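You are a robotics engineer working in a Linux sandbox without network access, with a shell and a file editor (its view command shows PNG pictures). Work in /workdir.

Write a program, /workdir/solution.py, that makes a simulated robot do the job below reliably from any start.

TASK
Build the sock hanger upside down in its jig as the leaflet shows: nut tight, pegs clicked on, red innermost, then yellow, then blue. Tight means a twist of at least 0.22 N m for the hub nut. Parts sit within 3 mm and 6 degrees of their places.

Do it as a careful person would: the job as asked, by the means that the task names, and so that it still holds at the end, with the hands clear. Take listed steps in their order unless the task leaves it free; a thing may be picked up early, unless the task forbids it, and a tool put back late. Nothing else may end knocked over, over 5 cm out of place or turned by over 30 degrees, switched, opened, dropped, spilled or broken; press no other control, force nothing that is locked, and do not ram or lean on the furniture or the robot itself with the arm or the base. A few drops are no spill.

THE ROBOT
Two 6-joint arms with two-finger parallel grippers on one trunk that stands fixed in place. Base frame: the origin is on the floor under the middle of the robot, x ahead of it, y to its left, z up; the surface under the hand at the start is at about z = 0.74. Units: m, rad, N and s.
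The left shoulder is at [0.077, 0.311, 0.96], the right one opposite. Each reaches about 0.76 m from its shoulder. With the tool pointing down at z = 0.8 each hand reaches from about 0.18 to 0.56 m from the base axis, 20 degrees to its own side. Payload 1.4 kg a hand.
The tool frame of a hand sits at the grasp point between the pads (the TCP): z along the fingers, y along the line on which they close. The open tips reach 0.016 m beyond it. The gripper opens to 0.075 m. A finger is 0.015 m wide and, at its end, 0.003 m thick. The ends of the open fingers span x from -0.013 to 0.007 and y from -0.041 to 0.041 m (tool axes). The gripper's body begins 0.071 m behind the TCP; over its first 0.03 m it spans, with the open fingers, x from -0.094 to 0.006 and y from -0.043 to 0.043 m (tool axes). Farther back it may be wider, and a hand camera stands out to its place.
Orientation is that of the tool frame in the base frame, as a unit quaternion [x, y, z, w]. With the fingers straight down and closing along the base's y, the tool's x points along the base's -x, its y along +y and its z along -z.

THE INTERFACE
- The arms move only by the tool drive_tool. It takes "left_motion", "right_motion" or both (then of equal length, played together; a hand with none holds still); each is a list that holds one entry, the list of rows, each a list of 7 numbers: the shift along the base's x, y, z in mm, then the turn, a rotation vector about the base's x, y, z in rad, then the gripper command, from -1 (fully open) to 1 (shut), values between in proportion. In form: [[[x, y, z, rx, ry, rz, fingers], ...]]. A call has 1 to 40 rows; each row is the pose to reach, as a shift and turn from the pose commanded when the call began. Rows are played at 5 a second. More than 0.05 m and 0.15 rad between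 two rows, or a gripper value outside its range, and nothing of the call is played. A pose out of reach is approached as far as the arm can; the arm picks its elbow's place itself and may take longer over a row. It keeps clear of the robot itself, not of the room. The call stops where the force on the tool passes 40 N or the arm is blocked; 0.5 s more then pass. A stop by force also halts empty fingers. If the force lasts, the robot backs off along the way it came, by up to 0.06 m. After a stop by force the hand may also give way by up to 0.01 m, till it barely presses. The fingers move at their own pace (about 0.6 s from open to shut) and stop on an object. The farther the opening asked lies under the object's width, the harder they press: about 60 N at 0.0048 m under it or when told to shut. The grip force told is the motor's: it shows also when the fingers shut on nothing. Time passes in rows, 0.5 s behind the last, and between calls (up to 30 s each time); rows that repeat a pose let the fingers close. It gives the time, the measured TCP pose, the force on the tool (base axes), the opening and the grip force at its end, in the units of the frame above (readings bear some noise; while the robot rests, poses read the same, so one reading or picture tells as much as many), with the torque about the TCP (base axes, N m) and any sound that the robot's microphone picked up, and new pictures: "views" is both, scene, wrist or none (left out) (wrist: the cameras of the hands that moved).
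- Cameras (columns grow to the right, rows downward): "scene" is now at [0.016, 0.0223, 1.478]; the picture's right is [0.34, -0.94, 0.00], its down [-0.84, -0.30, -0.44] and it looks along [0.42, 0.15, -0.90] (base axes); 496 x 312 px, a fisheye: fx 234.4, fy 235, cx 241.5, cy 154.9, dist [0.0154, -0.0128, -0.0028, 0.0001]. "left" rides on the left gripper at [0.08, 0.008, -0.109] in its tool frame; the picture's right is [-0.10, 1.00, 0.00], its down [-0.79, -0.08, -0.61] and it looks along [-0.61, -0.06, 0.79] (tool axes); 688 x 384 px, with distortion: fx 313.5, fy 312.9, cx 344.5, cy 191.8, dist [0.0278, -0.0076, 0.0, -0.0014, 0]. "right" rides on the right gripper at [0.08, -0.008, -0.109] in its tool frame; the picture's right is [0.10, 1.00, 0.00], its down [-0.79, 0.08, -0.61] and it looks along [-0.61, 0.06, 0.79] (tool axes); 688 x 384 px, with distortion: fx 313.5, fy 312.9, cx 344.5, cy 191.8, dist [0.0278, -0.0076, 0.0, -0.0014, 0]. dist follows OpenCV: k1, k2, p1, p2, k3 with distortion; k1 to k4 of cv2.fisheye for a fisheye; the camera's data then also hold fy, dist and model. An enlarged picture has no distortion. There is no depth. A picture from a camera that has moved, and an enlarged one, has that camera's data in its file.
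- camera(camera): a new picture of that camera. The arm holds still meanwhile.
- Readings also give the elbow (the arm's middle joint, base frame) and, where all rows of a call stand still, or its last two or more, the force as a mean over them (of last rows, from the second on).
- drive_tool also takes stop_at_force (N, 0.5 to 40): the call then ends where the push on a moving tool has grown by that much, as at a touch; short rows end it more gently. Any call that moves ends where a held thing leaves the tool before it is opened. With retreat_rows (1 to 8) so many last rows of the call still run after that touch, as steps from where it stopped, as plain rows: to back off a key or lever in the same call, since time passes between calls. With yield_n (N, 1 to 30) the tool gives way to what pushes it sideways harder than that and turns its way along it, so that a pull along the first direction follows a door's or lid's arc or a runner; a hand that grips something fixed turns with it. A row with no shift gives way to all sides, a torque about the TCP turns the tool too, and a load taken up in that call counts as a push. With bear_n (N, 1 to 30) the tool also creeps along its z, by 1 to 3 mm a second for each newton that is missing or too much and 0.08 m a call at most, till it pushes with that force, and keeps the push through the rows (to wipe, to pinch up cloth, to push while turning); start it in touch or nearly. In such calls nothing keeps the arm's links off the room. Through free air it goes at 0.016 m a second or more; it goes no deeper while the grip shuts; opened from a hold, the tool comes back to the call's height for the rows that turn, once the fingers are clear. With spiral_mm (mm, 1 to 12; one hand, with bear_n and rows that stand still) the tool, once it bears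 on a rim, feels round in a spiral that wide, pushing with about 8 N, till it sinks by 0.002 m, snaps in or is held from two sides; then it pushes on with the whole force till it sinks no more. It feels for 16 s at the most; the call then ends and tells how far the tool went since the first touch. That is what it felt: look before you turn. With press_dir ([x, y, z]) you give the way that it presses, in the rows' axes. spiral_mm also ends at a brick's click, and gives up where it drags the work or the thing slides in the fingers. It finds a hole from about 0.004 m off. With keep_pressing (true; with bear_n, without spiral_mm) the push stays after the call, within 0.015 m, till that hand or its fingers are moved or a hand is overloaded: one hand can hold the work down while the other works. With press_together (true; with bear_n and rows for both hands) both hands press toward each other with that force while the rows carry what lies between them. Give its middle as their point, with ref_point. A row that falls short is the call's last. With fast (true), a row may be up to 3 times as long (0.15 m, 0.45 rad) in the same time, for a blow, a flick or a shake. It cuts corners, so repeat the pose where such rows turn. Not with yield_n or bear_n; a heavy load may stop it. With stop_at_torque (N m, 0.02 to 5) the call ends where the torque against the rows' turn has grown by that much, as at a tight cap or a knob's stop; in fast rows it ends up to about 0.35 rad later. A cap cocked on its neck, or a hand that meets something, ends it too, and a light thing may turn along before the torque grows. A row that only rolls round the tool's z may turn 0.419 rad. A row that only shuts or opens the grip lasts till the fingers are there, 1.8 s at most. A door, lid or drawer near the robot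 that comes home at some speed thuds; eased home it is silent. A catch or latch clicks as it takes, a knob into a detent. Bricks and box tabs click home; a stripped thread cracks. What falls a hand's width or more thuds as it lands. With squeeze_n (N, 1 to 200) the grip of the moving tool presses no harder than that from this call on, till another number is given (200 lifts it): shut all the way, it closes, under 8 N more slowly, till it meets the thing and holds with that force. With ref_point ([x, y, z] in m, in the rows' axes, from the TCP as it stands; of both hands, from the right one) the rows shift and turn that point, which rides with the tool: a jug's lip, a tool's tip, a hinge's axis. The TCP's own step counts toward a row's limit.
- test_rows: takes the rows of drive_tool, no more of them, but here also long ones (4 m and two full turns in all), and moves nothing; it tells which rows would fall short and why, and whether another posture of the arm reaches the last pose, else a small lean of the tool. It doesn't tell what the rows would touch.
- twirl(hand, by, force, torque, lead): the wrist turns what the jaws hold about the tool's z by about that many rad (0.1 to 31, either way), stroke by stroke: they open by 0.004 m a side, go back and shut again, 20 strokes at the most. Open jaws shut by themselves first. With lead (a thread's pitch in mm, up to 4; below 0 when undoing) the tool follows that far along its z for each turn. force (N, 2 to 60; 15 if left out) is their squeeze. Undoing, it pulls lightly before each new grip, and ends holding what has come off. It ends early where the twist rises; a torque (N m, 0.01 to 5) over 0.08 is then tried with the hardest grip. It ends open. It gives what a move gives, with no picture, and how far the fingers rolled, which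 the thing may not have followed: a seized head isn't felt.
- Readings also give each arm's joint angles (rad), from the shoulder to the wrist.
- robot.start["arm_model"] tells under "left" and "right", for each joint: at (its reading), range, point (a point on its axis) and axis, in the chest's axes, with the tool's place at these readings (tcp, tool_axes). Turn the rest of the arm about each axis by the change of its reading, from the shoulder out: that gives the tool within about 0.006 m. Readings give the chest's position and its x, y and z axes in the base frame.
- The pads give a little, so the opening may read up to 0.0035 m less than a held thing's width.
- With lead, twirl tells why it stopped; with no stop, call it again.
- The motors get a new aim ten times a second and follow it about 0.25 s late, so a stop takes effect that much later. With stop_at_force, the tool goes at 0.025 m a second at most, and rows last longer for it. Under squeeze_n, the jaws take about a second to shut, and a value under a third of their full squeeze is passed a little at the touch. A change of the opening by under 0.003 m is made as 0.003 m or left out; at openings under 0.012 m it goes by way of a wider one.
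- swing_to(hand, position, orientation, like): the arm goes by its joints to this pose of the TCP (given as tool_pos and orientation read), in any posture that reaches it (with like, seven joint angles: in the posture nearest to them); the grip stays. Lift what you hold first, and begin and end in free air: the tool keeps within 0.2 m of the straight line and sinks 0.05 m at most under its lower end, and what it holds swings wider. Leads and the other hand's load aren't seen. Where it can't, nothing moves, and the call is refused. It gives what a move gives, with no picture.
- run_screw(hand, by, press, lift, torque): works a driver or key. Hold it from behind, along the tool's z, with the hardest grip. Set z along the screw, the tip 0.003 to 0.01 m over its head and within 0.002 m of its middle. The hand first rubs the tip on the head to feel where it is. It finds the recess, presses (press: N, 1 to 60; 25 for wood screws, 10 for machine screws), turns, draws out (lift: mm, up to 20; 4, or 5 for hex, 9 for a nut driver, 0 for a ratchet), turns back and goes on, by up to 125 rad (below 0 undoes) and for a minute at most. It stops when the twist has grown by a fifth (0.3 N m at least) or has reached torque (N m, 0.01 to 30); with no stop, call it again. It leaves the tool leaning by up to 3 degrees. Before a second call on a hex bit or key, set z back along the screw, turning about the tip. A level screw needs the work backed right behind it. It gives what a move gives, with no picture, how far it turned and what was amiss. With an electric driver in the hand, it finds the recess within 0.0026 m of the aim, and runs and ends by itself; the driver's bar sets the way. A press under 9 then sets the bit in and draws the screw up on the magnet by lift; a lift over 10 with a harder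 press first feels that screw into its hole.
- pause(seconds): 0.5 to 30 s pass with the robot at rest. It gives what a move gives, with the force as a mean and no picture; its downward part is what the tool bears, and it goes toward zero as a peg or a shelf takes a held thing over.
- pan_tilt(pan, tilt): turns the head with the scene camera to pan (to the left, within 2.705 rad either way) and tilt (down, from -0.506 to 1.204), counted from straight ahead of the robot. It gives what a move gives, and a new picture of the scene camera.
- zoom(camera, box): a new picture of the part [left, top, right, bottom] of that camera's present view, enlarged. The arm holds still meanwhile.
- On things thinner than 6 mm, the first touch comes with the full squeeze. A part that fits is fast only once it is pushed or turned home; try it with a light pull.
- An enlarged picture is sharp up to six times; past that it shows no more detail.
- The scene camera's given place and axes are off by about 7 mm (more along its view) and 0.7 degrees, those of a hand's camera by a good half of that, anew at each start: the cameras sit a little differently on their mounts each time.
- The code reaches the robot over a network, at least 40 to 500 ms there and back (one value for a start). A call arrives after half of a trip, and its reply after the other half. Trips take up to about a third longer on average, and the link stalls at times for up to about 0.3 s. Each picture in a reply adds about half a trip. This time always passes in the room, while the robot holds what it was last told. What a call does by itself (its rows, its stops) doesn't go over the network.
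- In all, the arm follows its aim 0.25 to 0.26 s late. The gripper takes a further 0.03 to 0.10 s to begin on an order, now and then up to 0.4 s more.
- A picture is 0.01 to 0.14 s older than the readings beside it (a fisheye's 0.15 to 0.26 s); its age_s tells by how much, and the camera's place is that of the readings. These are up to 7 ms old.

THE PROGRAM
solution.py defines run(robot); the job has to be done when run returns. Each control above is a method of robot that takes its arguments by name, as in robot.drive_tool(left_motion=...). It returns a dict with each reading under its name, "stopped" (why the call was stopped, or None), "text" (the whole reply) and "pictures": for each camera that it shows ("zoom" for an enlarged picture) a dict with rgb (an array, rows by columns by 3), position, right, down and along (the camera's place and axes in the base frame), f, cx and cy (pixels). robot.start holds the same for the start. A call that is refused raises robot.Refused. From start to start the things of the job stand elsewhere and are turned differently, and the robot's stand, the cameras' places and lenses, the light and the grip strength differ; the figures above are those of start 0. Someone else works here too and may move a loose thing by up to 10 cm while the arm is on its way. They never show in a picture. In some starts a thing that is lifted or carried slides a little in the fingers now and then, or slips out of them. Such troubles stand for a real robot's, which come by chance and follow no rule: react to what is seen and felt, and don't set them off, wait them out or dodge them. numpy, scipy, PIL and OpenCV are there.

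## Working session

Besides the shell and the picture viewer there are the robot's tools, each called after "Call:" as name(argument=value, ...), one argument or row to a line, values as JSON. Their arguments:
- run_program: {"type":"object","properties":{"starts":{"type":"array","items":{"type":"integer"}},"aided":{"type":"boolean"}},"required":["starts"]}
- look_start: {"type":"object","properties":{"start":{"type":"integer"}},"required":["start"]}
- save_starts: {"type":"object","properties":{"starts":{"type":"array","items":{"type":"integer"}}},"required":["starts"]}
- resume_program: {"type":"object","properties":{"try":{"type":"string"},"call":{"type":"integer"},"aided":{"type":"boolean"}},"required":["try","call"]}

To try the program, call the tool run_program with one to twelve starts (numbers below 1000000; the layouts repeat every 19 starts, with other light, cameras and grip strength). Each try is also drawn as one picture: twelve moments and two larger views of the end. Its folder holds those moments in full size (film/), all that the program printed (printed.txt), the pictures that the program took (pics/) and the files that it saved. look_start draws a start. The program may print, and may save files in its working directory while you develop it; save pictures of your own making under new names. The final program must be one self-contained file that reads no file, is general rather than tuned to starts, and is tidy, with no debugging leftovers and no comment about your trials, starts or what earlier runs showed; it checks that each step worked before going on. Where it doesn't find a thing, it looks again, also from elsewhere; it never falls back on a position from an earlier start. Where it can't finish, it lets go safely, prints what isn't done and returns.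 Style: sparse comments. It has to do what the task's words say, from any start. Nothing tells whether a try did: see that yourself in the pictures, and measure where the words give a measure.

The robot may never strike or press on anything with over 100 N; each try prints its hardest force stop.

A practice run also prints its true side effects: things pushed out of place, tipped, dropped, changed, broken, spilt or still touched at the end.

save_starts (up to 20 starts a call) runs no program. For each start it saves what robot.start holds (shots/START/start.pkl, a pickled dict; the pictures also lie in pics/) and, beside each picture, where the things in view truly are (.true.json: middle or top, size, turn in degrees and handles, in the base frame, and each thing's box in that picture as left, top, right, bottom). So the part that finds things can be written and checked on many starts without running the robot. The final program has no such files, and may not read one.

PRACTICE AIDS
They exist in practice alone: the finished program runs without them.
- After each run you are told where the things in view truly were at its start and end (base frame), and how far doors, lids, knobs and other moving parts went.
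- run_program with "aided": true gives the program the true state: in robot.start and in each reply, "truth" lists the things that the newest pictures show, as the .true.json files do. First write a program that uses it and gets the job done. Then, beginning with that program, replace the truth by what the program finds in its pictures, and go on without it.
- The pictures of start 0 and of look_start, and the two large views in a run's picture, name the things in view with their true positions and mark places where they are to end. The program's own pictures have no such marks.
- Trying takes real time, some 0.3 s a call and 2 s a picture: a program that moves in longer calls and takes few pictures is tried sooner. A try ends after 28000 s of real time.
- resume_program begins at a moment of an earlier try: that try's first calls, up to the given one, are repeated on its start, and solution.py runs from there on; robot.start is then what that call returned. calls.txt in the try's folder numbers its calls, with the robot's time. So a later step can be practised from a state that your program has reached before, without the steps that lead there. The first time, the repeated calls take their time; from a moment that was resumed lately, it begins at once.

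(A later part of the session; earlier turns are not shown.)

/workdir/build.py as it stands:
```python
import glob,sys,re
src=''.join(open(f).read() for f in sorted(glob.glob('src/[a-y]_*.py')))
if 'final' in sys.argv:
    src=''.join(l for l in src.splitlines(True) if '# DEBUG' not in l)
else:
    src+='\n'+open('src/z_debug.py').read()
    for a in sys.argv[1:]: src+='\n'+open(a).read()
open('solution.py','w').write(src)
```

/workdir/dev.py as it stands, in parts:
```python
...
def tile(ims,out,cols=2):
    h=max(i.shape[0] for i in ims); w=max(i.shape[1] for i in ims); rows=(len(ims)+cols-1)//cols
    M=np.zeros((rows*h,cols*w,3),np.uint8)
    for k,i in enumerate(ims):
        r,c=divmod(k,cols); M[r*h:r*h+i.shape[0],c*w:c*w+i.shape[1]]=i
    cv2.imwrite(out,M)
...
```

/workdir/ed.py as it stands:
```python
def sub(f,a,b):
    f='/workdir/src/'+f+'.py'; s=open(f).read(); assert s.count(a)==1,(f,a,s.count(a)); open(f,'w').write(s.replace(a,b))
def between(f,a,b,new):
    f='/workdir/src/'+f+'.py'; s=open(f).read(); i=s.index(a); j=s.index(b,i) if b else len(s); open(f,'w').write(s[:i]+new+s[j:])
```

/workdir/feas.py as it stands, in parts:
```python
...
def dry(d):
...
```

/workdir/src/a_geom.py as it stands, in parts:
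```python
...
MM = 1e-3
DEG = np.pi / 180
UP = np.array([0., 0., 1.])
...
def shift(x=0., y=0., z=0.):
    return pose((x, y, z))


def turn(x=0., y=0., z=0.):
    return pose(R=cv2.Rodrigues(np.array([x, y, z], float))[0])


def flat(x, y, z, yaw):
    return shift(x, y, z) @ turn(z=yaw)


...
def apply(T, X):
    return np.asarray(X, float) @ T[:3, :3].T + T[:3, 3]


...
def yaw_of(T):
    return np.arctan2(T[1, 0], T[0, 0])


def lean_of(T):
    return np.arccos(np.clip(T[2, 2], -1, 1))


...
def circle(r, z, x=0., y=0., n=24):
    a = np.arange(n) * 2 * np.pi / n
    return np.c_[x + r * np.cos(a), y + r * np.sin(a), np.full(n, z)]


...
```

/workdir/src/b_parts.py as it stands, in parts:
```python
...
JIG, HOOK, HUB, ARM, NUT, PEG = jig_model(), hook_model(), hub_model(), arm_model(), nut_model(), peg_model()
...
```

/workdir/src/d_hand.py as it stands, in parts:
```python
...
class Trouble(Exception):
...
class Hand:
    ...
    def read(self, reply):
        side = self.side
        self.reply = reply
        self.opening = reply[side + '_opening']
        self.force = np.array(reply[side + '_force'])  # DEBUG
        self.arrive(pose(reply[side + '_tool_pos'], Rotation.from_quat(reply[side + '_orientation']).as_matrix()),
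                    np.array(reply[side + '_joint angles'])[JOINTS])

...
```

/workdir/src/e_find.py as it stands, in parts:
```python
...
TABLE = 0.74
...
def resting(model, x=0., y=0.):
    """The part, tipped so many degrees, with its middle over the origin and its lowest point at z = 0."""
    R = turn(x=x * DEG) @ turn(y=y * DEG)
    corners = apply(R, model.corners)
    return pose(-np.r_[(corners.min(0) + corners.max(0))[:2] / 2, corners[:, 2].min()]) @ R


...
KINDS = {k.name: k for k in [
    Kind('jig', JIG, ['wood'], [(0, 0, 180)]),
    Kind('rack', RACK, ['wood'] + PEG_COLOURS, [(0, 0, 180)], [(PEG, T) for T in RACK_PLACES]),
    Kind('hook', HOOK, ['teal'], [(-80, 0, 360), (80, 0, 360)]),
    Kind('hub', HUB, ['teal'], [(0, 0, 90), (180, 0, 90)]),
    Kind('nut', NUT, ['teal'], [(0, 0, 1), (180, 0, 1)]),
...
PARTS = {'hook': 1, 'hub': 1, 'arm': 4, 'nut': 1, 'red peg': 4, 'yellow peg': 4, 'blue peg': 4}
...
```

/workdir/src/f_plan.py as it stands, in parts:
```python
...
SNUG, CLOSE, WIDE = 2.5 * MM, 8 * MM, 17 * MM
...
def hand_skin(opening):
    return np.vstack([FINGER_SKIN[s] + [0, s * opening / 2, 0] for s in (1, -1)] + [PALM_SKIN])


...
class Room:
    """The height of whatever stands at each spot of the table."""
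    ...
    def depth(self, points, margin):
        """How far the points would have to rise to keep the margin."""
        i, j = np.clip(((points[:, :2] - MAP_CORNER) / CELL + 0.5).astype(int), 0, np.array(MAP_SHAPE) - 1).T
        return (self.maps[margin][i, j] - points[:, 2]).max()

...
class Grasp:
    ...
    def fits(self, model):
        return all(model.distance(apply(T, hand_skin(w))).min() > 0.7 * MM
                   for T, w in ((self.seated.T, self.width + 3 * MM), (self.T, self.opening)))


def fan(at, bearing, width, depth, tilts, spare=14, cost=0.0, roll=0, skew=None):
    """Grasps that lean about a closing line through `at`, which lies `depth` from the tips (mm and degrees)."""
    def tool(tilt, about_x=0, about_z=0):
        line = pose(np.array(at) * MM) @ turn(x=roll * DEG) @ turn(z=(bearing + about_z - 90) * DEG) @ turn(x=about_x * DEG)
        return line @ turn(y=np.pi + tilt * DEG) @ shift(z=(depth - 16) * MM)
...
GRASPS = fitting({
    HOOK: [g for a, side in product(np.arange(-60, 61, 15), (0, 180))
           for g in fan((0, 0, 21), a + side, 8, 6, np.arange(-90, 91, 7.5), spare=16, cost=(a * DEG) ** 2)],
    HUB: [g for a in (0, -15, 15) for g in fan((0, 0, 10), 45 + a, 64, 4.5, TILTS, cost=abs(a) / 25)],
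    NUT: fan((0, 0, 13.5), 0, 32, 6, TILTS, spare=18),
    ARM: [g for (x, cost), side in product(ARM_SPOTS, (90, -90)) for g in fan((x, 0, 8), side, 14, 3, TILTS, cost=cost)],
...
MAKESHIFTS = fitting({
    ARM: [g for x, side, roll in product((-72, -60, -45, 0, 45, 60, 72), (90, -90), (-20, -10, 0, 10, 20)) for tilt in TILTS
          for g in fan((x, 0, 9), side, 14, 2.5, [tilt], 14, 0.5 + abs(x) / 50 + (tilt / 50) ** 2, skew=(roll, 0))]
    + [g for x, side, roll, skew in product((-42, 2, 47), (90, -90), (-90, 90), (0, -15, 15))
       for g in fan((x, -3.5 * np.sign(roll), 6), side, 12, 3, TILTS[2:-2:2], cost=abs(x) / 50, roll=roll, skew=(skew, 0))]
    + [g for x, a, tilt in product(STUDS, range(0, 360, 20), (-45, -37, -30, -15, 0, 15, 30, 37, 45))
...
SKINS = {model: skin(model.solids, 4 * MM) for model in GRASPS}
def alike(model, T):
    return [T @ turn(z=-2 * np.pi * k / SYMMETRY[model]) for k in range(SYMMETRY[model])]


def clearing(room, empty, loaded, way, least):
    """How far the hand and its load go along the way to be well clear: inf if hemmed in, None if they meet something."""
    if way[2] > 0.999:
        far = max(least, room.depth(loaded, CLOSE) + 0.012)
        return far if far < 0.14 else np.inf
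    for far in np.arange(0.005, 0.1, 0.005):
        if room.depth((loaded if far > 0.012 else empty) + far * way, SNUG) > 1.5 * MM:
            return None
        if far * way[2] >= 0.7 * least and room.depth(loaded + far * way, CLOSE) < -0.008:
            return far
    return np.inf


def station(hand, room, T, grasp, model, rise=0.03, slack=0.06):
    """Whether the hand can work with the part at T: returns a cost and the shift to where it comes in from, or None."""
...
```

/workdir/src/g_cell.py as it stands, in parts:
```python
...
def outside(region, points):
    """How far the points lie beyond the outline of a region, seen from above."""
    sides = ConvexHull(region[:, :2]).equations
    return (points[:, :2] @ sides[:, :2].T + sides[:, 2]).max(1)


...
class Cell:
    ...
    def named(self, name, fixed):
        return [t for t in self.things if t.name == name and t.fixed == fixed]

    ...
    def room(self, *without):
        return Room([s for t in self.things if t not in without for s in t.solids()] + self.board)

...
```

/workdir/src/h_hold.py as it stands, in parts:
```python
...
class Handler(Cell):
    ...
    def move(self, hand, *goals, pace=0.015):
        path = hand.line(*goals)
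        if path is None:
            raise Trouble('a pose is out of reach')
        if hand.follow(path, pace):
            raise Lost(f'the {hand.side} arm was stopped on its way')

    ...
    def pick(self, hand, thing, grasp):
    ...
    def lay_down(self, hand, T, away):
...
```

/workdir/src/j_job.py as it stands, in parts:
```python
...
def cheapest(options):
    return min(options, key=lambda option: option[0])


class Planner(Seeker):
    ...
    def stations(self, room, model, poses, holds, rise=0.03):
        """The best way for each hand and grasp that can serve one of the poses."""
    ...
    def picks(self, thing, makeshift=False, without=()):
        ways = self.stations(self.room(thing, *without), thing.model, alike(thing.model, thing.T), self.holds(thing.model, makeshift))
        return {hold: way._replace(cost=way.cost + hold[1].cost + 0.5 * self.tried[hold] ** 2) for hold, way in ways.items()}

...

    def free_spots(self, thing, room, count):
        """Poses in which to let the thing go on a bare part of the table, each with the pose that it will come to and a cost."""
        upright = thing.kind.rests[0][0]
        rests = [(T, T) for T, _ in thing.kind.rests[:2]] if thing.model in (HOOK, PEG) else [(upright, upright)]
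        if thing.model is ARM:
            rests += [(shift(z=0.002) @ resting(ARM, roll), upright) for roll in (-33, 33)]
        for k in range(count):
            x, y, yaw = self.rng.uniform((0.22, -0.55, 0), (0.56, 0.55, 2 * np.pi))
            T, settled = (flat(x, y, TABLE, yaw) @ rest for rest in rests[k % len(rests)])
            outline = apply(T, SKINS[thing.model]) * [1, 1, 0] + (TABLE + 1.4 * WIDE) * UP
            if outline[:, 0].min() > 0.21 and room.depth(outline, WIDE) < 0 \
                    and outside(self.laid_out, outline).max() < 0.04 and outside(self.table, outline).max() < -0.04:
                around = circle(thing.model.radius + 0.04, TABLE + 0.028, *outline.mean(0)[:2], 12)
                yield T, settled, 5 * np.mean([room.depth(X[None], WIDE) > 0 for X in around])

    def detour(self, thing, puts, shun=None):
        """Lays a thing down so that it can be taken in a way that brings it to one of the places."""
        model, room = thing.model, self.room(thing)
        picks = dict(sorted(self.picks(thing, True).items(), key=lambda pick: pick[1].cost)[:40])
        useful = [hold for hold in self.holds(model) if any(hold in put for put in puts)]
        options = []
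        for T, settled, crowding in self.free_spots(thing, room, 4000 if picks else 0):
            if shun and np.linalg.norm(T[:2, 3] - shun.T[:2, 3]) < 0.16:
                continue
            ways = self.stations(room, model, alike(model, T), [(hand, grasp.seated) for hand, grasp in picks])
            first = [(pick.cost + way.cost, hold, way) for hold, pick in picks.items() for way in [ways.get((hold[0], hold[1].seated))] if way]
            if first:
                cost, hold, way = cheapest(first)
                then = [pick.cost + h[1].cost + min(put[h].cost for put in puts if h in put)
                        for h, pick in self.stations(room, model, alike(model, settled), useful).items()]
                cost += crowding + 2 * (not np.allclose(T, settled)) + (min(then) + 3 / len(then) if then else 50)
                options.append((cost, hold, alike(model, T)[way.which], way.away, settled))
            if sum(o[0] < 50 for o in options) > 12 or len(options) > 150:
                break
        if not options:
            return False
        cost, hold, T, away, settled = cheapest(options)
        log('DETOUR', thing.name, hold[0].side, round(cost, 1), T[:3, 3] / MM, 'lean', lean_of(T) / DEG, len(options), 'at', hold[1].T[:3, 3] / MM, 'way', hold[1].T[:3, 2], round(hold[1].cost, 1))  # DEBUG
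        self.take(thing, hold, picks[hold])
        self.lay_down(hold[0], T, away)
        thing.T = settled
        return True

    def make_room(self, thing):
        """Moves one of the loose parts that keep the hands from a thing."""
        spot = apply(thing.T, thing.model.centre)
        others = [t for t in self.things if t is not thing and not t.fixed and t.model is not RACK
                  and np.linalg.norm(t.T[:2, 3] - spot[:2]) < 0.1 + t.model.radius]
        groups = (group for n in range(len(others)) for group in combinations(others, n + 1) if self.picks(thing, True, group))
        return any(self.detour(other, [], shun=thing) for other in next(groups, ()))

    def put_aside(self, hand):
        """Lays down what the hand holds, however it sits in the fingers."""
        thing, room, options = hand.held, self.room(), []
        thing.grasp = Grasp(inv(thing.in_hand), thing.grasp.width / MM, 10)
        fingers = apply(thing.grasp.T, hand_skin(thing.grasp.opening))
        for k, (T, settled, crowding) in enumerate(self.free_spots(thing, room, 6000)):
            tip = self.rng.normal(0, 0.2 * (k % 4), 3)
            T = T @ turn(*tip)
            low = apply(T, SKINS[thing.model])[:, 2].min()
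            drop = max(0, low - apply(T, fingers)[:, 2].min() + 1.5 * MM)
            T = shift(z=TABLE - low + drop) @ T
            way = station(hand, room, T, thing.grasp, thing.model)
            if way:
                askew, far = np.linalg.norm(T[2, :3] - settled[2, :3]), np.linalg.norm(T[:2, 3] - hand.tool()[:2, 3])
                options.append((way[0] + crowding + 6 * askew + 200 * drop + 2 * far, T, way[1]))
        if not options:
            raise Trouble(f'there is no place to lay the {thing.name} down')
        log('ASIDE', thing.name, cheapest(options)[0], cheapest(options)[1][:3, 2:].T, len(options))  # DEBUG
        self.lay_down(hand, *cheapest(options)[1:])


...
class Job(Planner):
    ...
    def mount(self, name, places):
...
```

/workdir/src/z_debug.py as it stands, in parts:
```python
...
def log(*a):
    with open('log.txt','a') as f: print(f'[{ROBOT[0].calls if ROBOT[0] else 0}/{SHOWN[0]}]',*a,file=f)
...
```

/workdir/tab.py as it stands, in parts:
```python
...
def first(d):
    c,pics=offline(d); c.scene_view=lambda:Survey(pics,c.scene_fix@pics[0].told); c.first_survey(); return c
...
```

```bash
cd /workdir && cat top.py | head -40; cat lays.txt | tr '\n' ' '; echo; grep -n "slipped out" runs/0{2[0-9],30}*/log.txt | cut -c1-110
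```

```text
from dev import *
def top(c,S=1100):
    im=np.full((int(.62*S),int(1.3*S),3),255,np.uint8)
    px=lambda X:np.c_[(.65-X[:,1])*S,(.68-X[:,0])*S].astype(np.int32)
    col={'jig':(150,200,220),'arm':(200,120,0),'rack':(160,160,160),'hub':(0,160,0),'nut':(0,120,255),'hook':(160,0,160),'red peg':(0,0,255),'yellow peg':(0,220,220),'blue peg':(255,0,0)}
    for t in c.things:
        for s in t.solids(): cv2.fillConvexPoly(im,cv2.convexHull(px(s)),col[t.name]); cv2.polylines(im,[cv2.convexHull(px(s))],True,(0,0,0))
        if t.name=='arm': cv2.circle(im,tuple(px(apply(t.T,[[ARM_HOLE*MM,0,0]]))[0].tolist()),3,(0,0,0),-1)
    for s in c.board: cv2.polylines(im,[cv2.convexHull(px(s))],True,(0,0,0))
    for lo,hi in TRUNK: cv2.rectangle(im,*[tuple(p) for p in px(np.array([lo,hi])).tolist()],(0,0,200))
    return im
if __name__=='__main__':
    tile([top(offline(d)[0],600) for d in sys.argv[1:]],'v/a.jpg',2)
runs/011_start15 runs/011_start20 runs/012_start1 runs/013_start2 runs/013_start3 runs/013_start4 runs/014_start0 runs/014_start10 runs/014_start5 runs/014_start6 runs/014_start7 runs/014_start8 runs/014_start9 runs/015_start11 runs/015_start12 runs/027_start13 runs/027_start14 runs/027_start16 runs/028_start17 runs/028_start18 
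runs/027_start14/log.txt:129:[173/55] TROUBLE Lost the arm slipped out of the fingers
runs/028_start24/log.txt:314:[483/116] TROUBLE Lost the yellow peg slipped out of the fingers
runs/030_start0/log.txt:134:[201/54] TROUBLE Lost the arm slipped out of the fingers
runs/030_start1/log.txt:169:[240/63] TROUBLE Lost the arm slipped out of the fingers
runs/030_start21/log.txt:118:[164/49] TROUBLE Lost the arm slipped out of the fingers
runs/030_start21/log.txt:559:[833/191] TROUBLE Lost the blue peg slipped out of the fingers
```

```bash
cd /workdir && cat > mc.py <<'E'
"""mc.py kind N SD dirs: can a dropped part be brought to its place? (planning only)"""
from feas import *
import copy
class Done(Exception): pass
name,N,SD=sys.argv[1],int(sys.argv[2]),float(sys.argv[3])
for d in sys.argv[4:]:
    c,out,rows=dry(d); rng=np.random.default_rng(int(d.split('start')[1])); base=c.things; res=[]; t0=time.time()
    def take(thing,hold,way): thing.T=alike(thing.model,thing.T)[way.which]
    def engage(*a): raise Done
    c.take=take; c.lay_down=lambda *a:0; c.engage=engage
    for trial in range(N):
        c.things=[copy.copy(t) for t in base]; c.jig=c.things[0]
        for n in PARTS:
            places=c.places(n); ts=list(rng.permutation(c.named(n,False))); order=rng.permutation(len(places))
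            for t,j in list(zip(ts,order))[n==name:]: t.T=places[j][1][0](); t.fixed=True; t.stand=None
            if n==name: break
        thing=ts[0]; thing.stand=None; place=[places[order[0]]]; room=c.room(thing); rests=thing.kind.rests
        while 1:
            T=flat(*thing.T[:2,3]+rng.normal(0,SD,2),TABLE,yaw_of(thing.T)+rng.normal(0,.4 if name=='arm' else 3))@rests[rng.integers(name!='hook',len(rests))][0]
            X=apply(T,SKINS[thing.model])
            if room.depth(X*[1,1,0]+(TABLE+.003)*UP,SNUG)<0 and outside(c.table,X).max()<0: break
        thing.T=T; r='loop'
        for k in range(6):
            try: c.mount(name,place)
            except Done: r=k; break
            except Trouble as e: r=f'FAIL{k}@{(T[:2,3]/MM).astype(int)}z{np.round(T[:2,2],1)}'; break
        res.append(r)
    print(d[9:],*res,'cpu',round(time.time()-t0),flush=True)
E
python3 -c "
from dev import *
print({k:len(v) for k,v in zip('ap',MAKESHIFTS.values())})"; time (cat lays.txt | xargs -P2 -n10 python3 mc.py arm 2 0.03)
```

```text
{'a': 1790, 'p': 321}
start7 FAIL0@[ 455 -614]z[ 0.4 -0.9] 1 cpu 10
start15 FAIL0@[422 383]z[0.3 0.9] FAIL1@[ 399 -477]z[-1. -0.] cpu 60
start20 1 1 cpu 12
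start1 1 1 cpu 11
start2 1 FAIL0@[419 277]z[0. 1.] cpu 16
start3 FAIL1@[ 383 -343]z[-0.8 -0.6] 1 cpu 87
start4 FAIL0@[ 380 -352]z[-0.4 -0.9] 1 cpu 9
start0 1 1 cpu 15
start10 1 1 cpu 14
start5 1 1 cpu 14
start6 1 1 cpu 12
start8 FAIL4@[495 228]z[ 0.5 -0.9] FAIL4@[470 193]z[-0.1 -1. ] cpu 315
start9 FAIL0@[ 392 -488]z[-1. -0.] FAIL0@[323 535]z[-1.   0.1] cpu 9
start11 1 1 cpu 13
start12 5 FAIL1@[ 467 -439]z[-0.6  0.8] cpu 189
start13 1 1 cpu 14
Still running in the background as job /tmp/bash_jobs.1000/cc3b1c033203 (pid 5411).
```

```bash
cd /workdir && kill -- -$(cat /tmp/bash_jobs.1000/cc3b1c033203/pid); cat > /tmp/t.py <<'E'
import sys; sys.path.insert(0,'/workdir')
from feas import *
c,out,rows=dry('runs/014_start9'); room=Room([])
up=KINDS['arm'].rests[0][0]; rests=[up]+[shift(z=0.002)@resting(ARM,r) for r in(-33,33)]
sides=[T for T,_ in KINDS['arm'].rests[1:]]
def clear(T,g): 
    tool=flat(.4,0,TABLE,0)@T@g.T
    return tool[2,2]<-.3 and room.depth(apply(tool,hand_skin(g.opening)),SNUG)<0
seen=set()
for g in GRASPS[ARM]+MAKESHIFTS[ARM]:
    if clear(sides[0],g):
        ok=[clear(T,g.seated) for T in rests]
        if any(ok) and abs(g.T[0,3]+.02)<.025:
            print(np.round(g.T[:3,3]/MM),'z',g.T[:3,2].round(2),'x',g.T[:3,0].round(2),g.width,round(g.cost,1),np.array(ok)*1,'pick z',(sides[0]@g.T)[:3,2].round(2))
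E
python3 /tmp/t.py | head -60
```

```text
[-20.  10.  29.] z [-0.  -0.7 -0.7] x [-0.  -0.7  0.7] 0.006 3.7 [1 0 1] pick z [-0.   0.7 -0.7]
[-20.  14.  22.] z [ 0. -1.  0.] x [ 0. -0. -1.] 0.006 4.5 [0 0 1] pick z [ 0. -0. -1.]
[-20.  13.  26.] z [ 0.  -1.  -0.3] x [-0.   0.3 -1. ] 0.006 3.5 [0 0 1] pick z [ 0.   0.3 -1. ]
[-20.  12.  29.] z [ 0.  -0.9 -0.5] x [-0.   0.5 -0.9] 0.006 2.7 [0 0 1] pick z [ 0.   0.5 -0.9]
[-20.  12.  29.] z [-0.  -0.9 -0.5] x [-0.  -0.5  0.9] 0.006 2.7 [0 0 1] pick z [-0.   0.5 -0.9]
[-20.  13.  26.] z [-0.  -1.  -0.3] x [-0.  -0.3  1. ] 0.006 3.5 [0 0 1] pick z [-0.   0.3 -1. ]
```

```bash
cd /workdir && python3 - <<'E'
s=open('mc.py').read()
s=s.replace("        thing.T=T; r='loop'\n","""        thing.T=T; r='loop'
        if os.environ.get('DBG'):
            from top import top
            ims.append(top(c,390)); pk=c.picks(thing,True); print(d,trial,len(pk),[(h.side[0],round(g.width/MM),round(w.cost,1)) for (h,g),w in pk.items()][-30:]); continue
""").replace("name,N,SD=","ims=[]\nname,N,SD=")
s+="if ims: tile(ims,'v/a.jpg',2)\n"
open('mc.py','w').write(s)
E
DBG=1 python3 mc.py arm 2 0.03 runs/013_start2 runs/014_start9 runs/014_start8 runs/011_start15 | cut -c1-330
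```

```text
runs/013_start2 0 55 [('l', 12, np.float64(1.2)), ('l', 12, np.float64(1.2)), ('l', 12, np.float64(1.5)), ('l', 12, np.float64(2.1)), ('l', 12, np.float64(1.1)), ('l', 12, np.float64(1.4)), ('l', 12, np.float64(3.1)), ('l', 12, np.float64(2.1)), ('l', 12, np.float64(2.4)), ('l', 12, np.float64(2.1)), ('l', 12, np.float64(2.1)), 
runs/013_start2 1 66 [('l', 12, np.float64(2.1)), ('l', 12, np.float64(2.7)), ('l', 12, np.float64(2.1)), ('l', 12, np.float64(2.0)), ('l', 12, np.float64(2.1)), ('l', 12, np.float64(2.7)), ('l', 6, np.float64(5.0)), ('l', 6, np.float64(4.8)), ('l', 6, np.float64(5.5)), ('l', 6, np.float64(3.1)), ('l', 6, np.float64(3.8)), ('l',
start2 cpu 2
runs/014_start9 0 77 [('r', 12, np.float64(2.3)), ('r', 12, np.float64(2.4)), ('r', 12, np.float64(1.3)), ('r', 12, np.float64(1.1)), ('r', 12, np.float64(1.1)), ('r', 12, np.float64(1.1)), ('r', 12, np.float64(1.1)), ('r', 12, np.float64(1.4)), ('r', 12, np.float64(2.1)), ('r', 12, np.float64(2.1)), ('r', 12, np.float64(2.2)), 
runs/014_start9 1 62 [('l', 12, np.float64(1.1)), ('l', 12, np.float64(1.1)), ('l', 12, np.float64(1.1)), ('l', 12, np.float64(1.1)), ('l', 12, np.float64(1.4)), ('l', 12, np.float64(2.2)), ('l', 12, np.float64(2.1)), ('l', 12, np.float64(2.1)), ('l', 12, np.float64(2.1)), ('l', 12, np.float64(2.3)), ('l', 12, np.float64(2.1)), 
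start9 cpu 2
runs/014_start8 0 9 [('l', 12, np.float64(2.0)), ('l', 12, np.float64(2.2)), ('l', 12, np.float64(1.2)), ('l', 12, np.float64(1.2)), ('l', 12, np.float64(2.0)), ('l', 12, np.float64(2.0)), ('l', 12, np.float64(2.1)), ('l', 12, np.float64(1.3)), ('l', 12, np.float64(2.3))]
runs/014_start8 1 10 [('l', 12, np.float64(2.0)), ('l', 12, np.float64(0.9)), ('l', 12, np.float64(1.0)), ('l', 12, np.float64(3.0)), ('l', 12, np.float64(0.4)), ('l', 12, np.float64(0.4)), ('l', 12, np.float64(1.2)), ('l', 12, np.float64(1.3)), ('l', 12, np.float64(3.0)), ('l', 6, np.float64(5.9))]
start8 cpu 1
runs/011_start15 0 53 [('l', 12, np.float64(1.7)), ('l', 12, np.float64(1.2)), ('l', 12, np.float64(1.2)), ('l', 12, np.float64(1.2)), ('l', 12, np.float64(1.2)), ('l', 12, np.float64(1.9)), ('l', 12, np.float64(1.3)), ('l', 12, np.float64(1.1)), ('l', 12, np.float64(1.1)), ('l', 12, np.float64(1.1)), ('l', 12, np.float64(1.5)),
runs/011_start15 1 80 [('r', 12, np.float64(2.2)), ('r', 12, np.float64(3.2)), ('r', 12, np.float64(1.3)), ('r', 12, np.float64(1.1)), ('r', 12, np.float64(1.1)), ('r', 12, np.float64(1.1)), ('r', 12, np.float64(1.1)), ('r', 12, np.float64(1.4)), ('r', 12, np.float64(2.1)), ('r', 12, np.float64(2.1)), ('r', 12, np.float64(2.2)),
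start15 cpu 2
```

View /workdir/v/a.jpg

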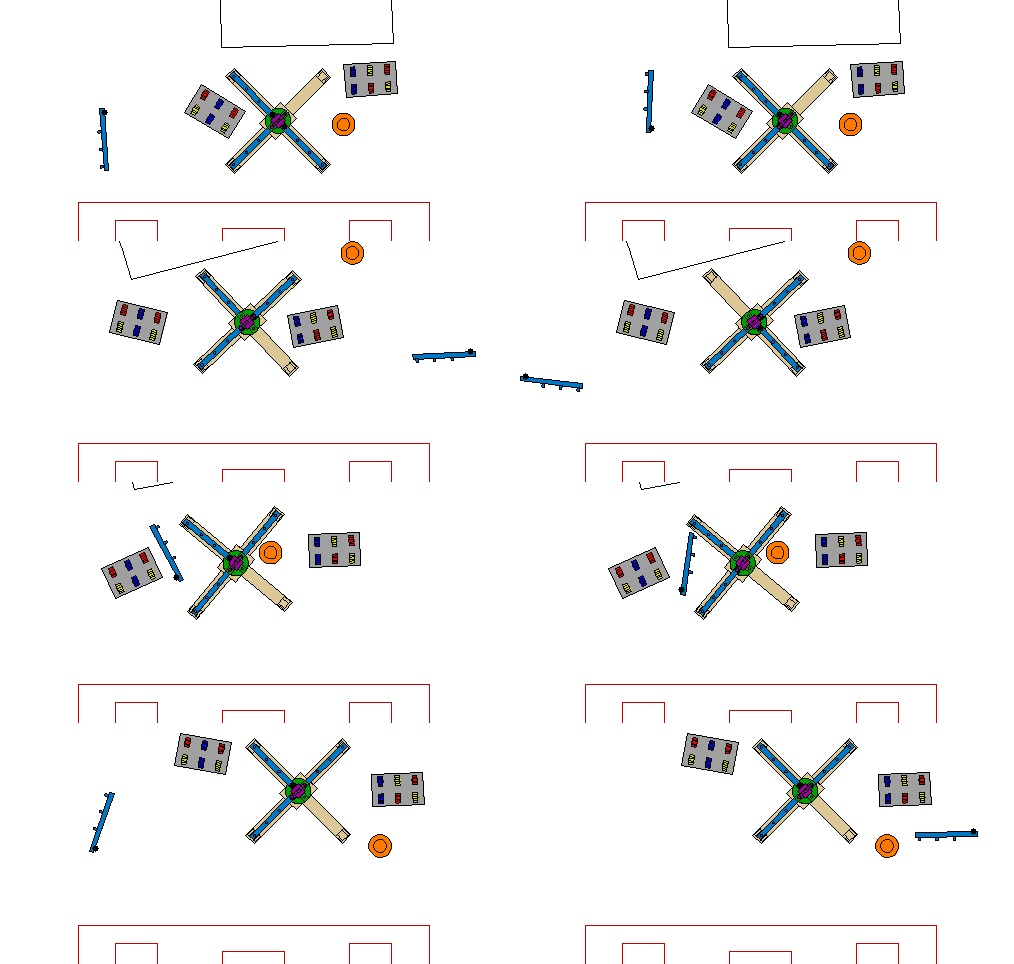

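```bash
cd /workdir && cat > /tmp/e.py <<'E'
from ed import *
sub('f_plan','''self.opening)))

''','''self.opening)))

    def clears(self, rest):
        """Whether the hand stays off the table when the part is at this pose on it."""
        return apply(rest @ self.T, hand_skin(self.opening))[:, 2].min() > 0.8 * MM

''')
sub('f_plan','''def clearing(room''','''def releases(kind):
    """Poses in which a part may be let go on the table, each with the one that it will come to; the best come first."""
    first, *others = (T for T, _ in kind.rests[:{HUB: 1, NUT: 1, PEG: 2}.get(kind.model)])
    leaning = [shift(z=0.002) @ resting(ARM, roll) for roll in (-33, 33) if kind.model is ARM]
    return [(T, first) for T in [first] + leaning] + [(T, T) for T in others]


def clearing(room''')
between('j_job','    def free_spots','    def make_room','''    def free_spots(self, model, rest, room, count):
        """Bare spots of the table for a part that rests this way, each with a cost for what stands around it."""
        for x, y, yaw in self.rng.uniform((0.22, -0.55, 0), (0.56, 0.55, 2 * np.pi), (count, 3)):
            spot = flat(x, y, TABLE, yaw)
            outline = apply(spot @ rest, SKINS[model]) * [1, 1, 0] + (TABLE + 1.4 * WIDE) * UP
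            if outline[:, 0].min() > 0.21 and room.depth(outline, WIDE) < 0 \\
                    and outside(self.laid_out, outline).max() < 0.04 and outside(self.table, outline).max() < -0.04:
                around = circle(model.radius + 0.04, TABLE + 0.028, *outline.mean(0)[:2], 12)
                yield spot, 5 * np.mean([room.depth(X[None], WIDE) > 0 for X in around])

    def layovers(self, model, room, picks, rest, shun):
        """Spots to which one of the picks can bring a part: each with its cost, hold and way."""
        holds = sorted((hold for hold in picks if hold[1].seated.clears(rest)), key=lambda hold: picks[hold].cost)[:40]
        for spot, crowding in self.free_spots(model, rest, room, 2500 if holds else 0):
            if not shun or np.linalg.norm(spot[:2, 3] - shun.T[:2, 3]) > 0.16:
                ways = self.stations(room, model, alike(model, spot @ rest), {(hand, grasp.seated) for hand, grasp in holds})
                options = [(picks[hold].cost + way.cost + crowding, spot, hold, way)
                           for hold in holds for way in [ways.get((hold[0], hold[1].seated))] if way]
                if options:
                    yield cheapest(options)

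    def detour(self, thing, puts, shun=None):
        """Lays a thing down so that it can be taken to one of the places, or else be stood up by a further move."""
        model, room, picks, rests = thing.model, self.room(thing), self.picks(thing, True), releases(thing.kind)
        direct = {h: min(put[h].cost for put in puts if h in put) for h in self.holds(model) if any(h in put for put in puts)}
        upright, options = rests[0][1], []
        for rest, settled in rests:
            onward = direct if settled is upright or model is HOOK else \\
                {h: 25 for h in self.holds(model, True) if any(h[1].seated.clears(T) for T, end in rests if end is upright)}
            holds, good = [h for h in onward if h[1].clears(settled)], 0
            for cost, spot, hold, way in islice(self.layovers(model, room, picks, rest, shun), 150 if holds else 12):
                then = [pick.cost + h[1].cost + onward[h] for h, pick in self.stations(room, model, alike(model, spot @ settled), holds).items()]
                cost += 2 * (rest is not settled) + (min(then) + 3 / len(then) if then else 50 * (not shun))
                options.append((cost, hold, alike(model, spot @ rest)[way.which], way.away, spot @ settled))
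                good += bool(then)
                if good > 12:
                    break
        if not options:
            return False
        cost, hold, T, away, settled = cheapest(options)
        log('DETOUR', thing.name, hold[0].side, round(cost, 1), T[:3, 3] / MM, 'lean', lean_of(T) / DEG, len(options), 'at', hold[1].T[:3, 3] / MM, 'way', hold[1].T[:3, 2], round(hold[1].cost, 1))  # DEBUG
        self.take(thing, hold, picks[hold])
        self.lay_down(hold[0], T, away)
        thing.T = settled
        return True

''')
between('j_job','        for k, (T, settled, crowding) in enumerate(','        if not options:\n            raise Trouble(f\'there is no place','''        for (rest, settled), tipping in product(releases(thing.kind), (0, 0.2, 0.4, 0.6)):
            for spot, crowding in self.free_spots(thing.model, rest, room, 700):
                T = spot @ rest @ turn(*self.rng.normal(0, tipping, 3))
                low = apply(T, SKINS[thing.model])[:, 2].min()
                drop = max(0, low - apply(T, fingers)[:, 2].min() + 1.5 * MM)
                T = shift(z=TABLE - low + drop) @ T
                way = station(hand, room, T, thing.grasp, thing.model)
                if way:
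                    askew, far = np.linalg.norm(T[2, :3] - settled[2, :3]), np.linalg.norm(T[:2, 3] - hand.tool()[:2, 3])
                    options.append((way[0] + crowding + 6 * askew + 2 * lean_of(settled) + 200 * drop + 2 * far, T, way[1]))
''')
E
python3 - < /tmp/e.py && python3 build.py && time (cat lays.txt | timeout 560 xargs -P2 -n10 python3 mc.py arm 2 0.03)
```

```text
start15 1 1 cpu 29
start7 2 1 cpu 30
start20 1 1 cpu 24
start8 2 2 cpu 39
start1 1 1 cpu 23
start9 1 1 cpu 39
start2 1 1 cpu 40
start11 1 1 cpu 30
start12 1 1 cpu 27
start3 1 1 cpu 52
start13 1 1 cpu 25
start4 1 1 cpu 29
start0 1 1 cpu 31
start14 1 2 cpu 45
start16 1 1 cpu 31
start10 1 1 cpu 43
start5 1 1 cpu 30
start17 1 2 cpu 34
start6 1 1 cpu 20
start18 1 1 cpu 21
real	5m29.061s
user	10m42.669s
sys	0m1.309s
```

```bash
cd /workdir && time (cat lays.txt | timeout 1500 xargs -P2 -n10 python3 mc.py "yellow peg" 3 0.06) > /tmp/mc_peg.txt 2>&1; cat /tmp/mc_peg.txt
```

```text
start15 1 2 1 cpu 37
start20 0 1 1 cpu 30
start7 2 1 FAIL2@[353 195]z[1. 0.] cpu 72
start8 1 1 0 cpu 19
start1 FAIL0@[ 338 -366]z[-0.7  0.7] 2 FAIL1@[ 405 -253]z[0.1 1. ] cpu 30
start9 0 0 1 cpu 9
start2 1 0 FAIL1@[ 381 -276]z[-1. -0.] cpu 13
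start11 FAIL0@[229  96]z[ 0.8 -0.5] 1 1 cpu 32
start12 0 FAIL1@[ 350 -415]z[-0.8  0.6] 1 cpu 14
start3 FAIL2@[462 147]z[-1.   0.1] 1 FAIL2@[380 193]z[1. 0.] cpu 50
start13 FAIL0@[ 177 -192]z[0.9 0.4] 1 1 cpu 13
start14 FAIL0@[418  89]z[1.  0.2] 1 1 cpu 7
start4 1 0 FAIL0@[ 653 -278]z[0.9 0.4] cpu 14
start0 0 FAIL0@[ 475 -417]z[0.9 0.3] 2 cpu 15
start16 1 0 FAIL2@[ 467 -305]z[-0.6  0.8] cpu 22
start17 FAIL1@[ 381 -218]z[-1.  -0.1] 0 0 cpu 9
start10 1 1 2 cpu 56
start18 1 1 1 cpu 53
start5 FAIL2@[441  14]z[-0.9 -0.4] 1 0 cpu 19
start6 1 1 1 cpu 15

real	4m43.881s
user	8m56.146s
sys	0m1.613s
```

```bash
cd /workdir && cp -r src src_ctx8a && (cat lays.txt | timeout 2000 xargs -P2 -n10 python3 feas.py > /tmp/feas.txt 2>&1; sed -E 's/ [a-z]:[lr][0-9]+//g; s/ lean [^>]*//g' /tmp/feas.txt | cut -c1-200)
```

```text
Still running in the background as job /tmp/bash_jobs.1000/7f419ea81f35 (pid 5627).
```

```bash
cd /workdir && cat /tmp/bash_jobs.1000/7f419ea81f35/stdout; python3 build.py
```

```text
{'hook': 418, 'hub': 51, 'nut': 16, 'arm': 125, 'peg': 54}
start7 <DETOUR arm left 1.5 [294.5 247.  740. ]> span180 sim 621 cpu 123
{'hook': 418, 'hub': 51, 'nut': 16, 'arm': 125, 'peg': 54}
start15 <DETOUR arm left 1.7 [422.1 244.6 740. ]> span180 <DETOUR yellow peg left 2.9 [423.2 415.5 740. ]> <DETOUR blue peg left 2.9 [536.4 288.3 740. ]> sim 677 cpu 136
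start20 span165 sim 601 cpu 65
start8 <DETOUR arm right 2.3 [ 341.  -304.9  740. ]> span135 sim 634 cpu 96
start1 span135 sim 595 cpu 61
start9 span135 sim 610 cpu 64
start11 span180 sim 589 cpu 61
start2 <DETOUR arm right 3.6 [ 375.2 -499.7  740. ]> span180 sim 608 cpu 94
start12 span180 sim 606 cpu 61
start3 span135 sim 605 cpu 62
start13 <DETOUR arm right 4.0 [ 414.  -446.8  740. ]> span180 sim 629 cpu 79
start4 span135 sim 599 cpu 67
start14 span180 sim 604 cpu 66
start0 span180 sim 610 cpu 67
start10 span180 sim 597 cpu 65
start16 span180 sim 611 cpu 67
start17 span180 sim 587 cpu 67
start5 <DETOUR arm left 1.4 [503.5 290.6 740. ]> span180 sim 620 cpu 115
start18 <DETOUR arm right 4.2 [ 307.1 -470.1  740. ]> span180 sim 619 cpu 101
start6 span180 sim 593 cpu 69
```

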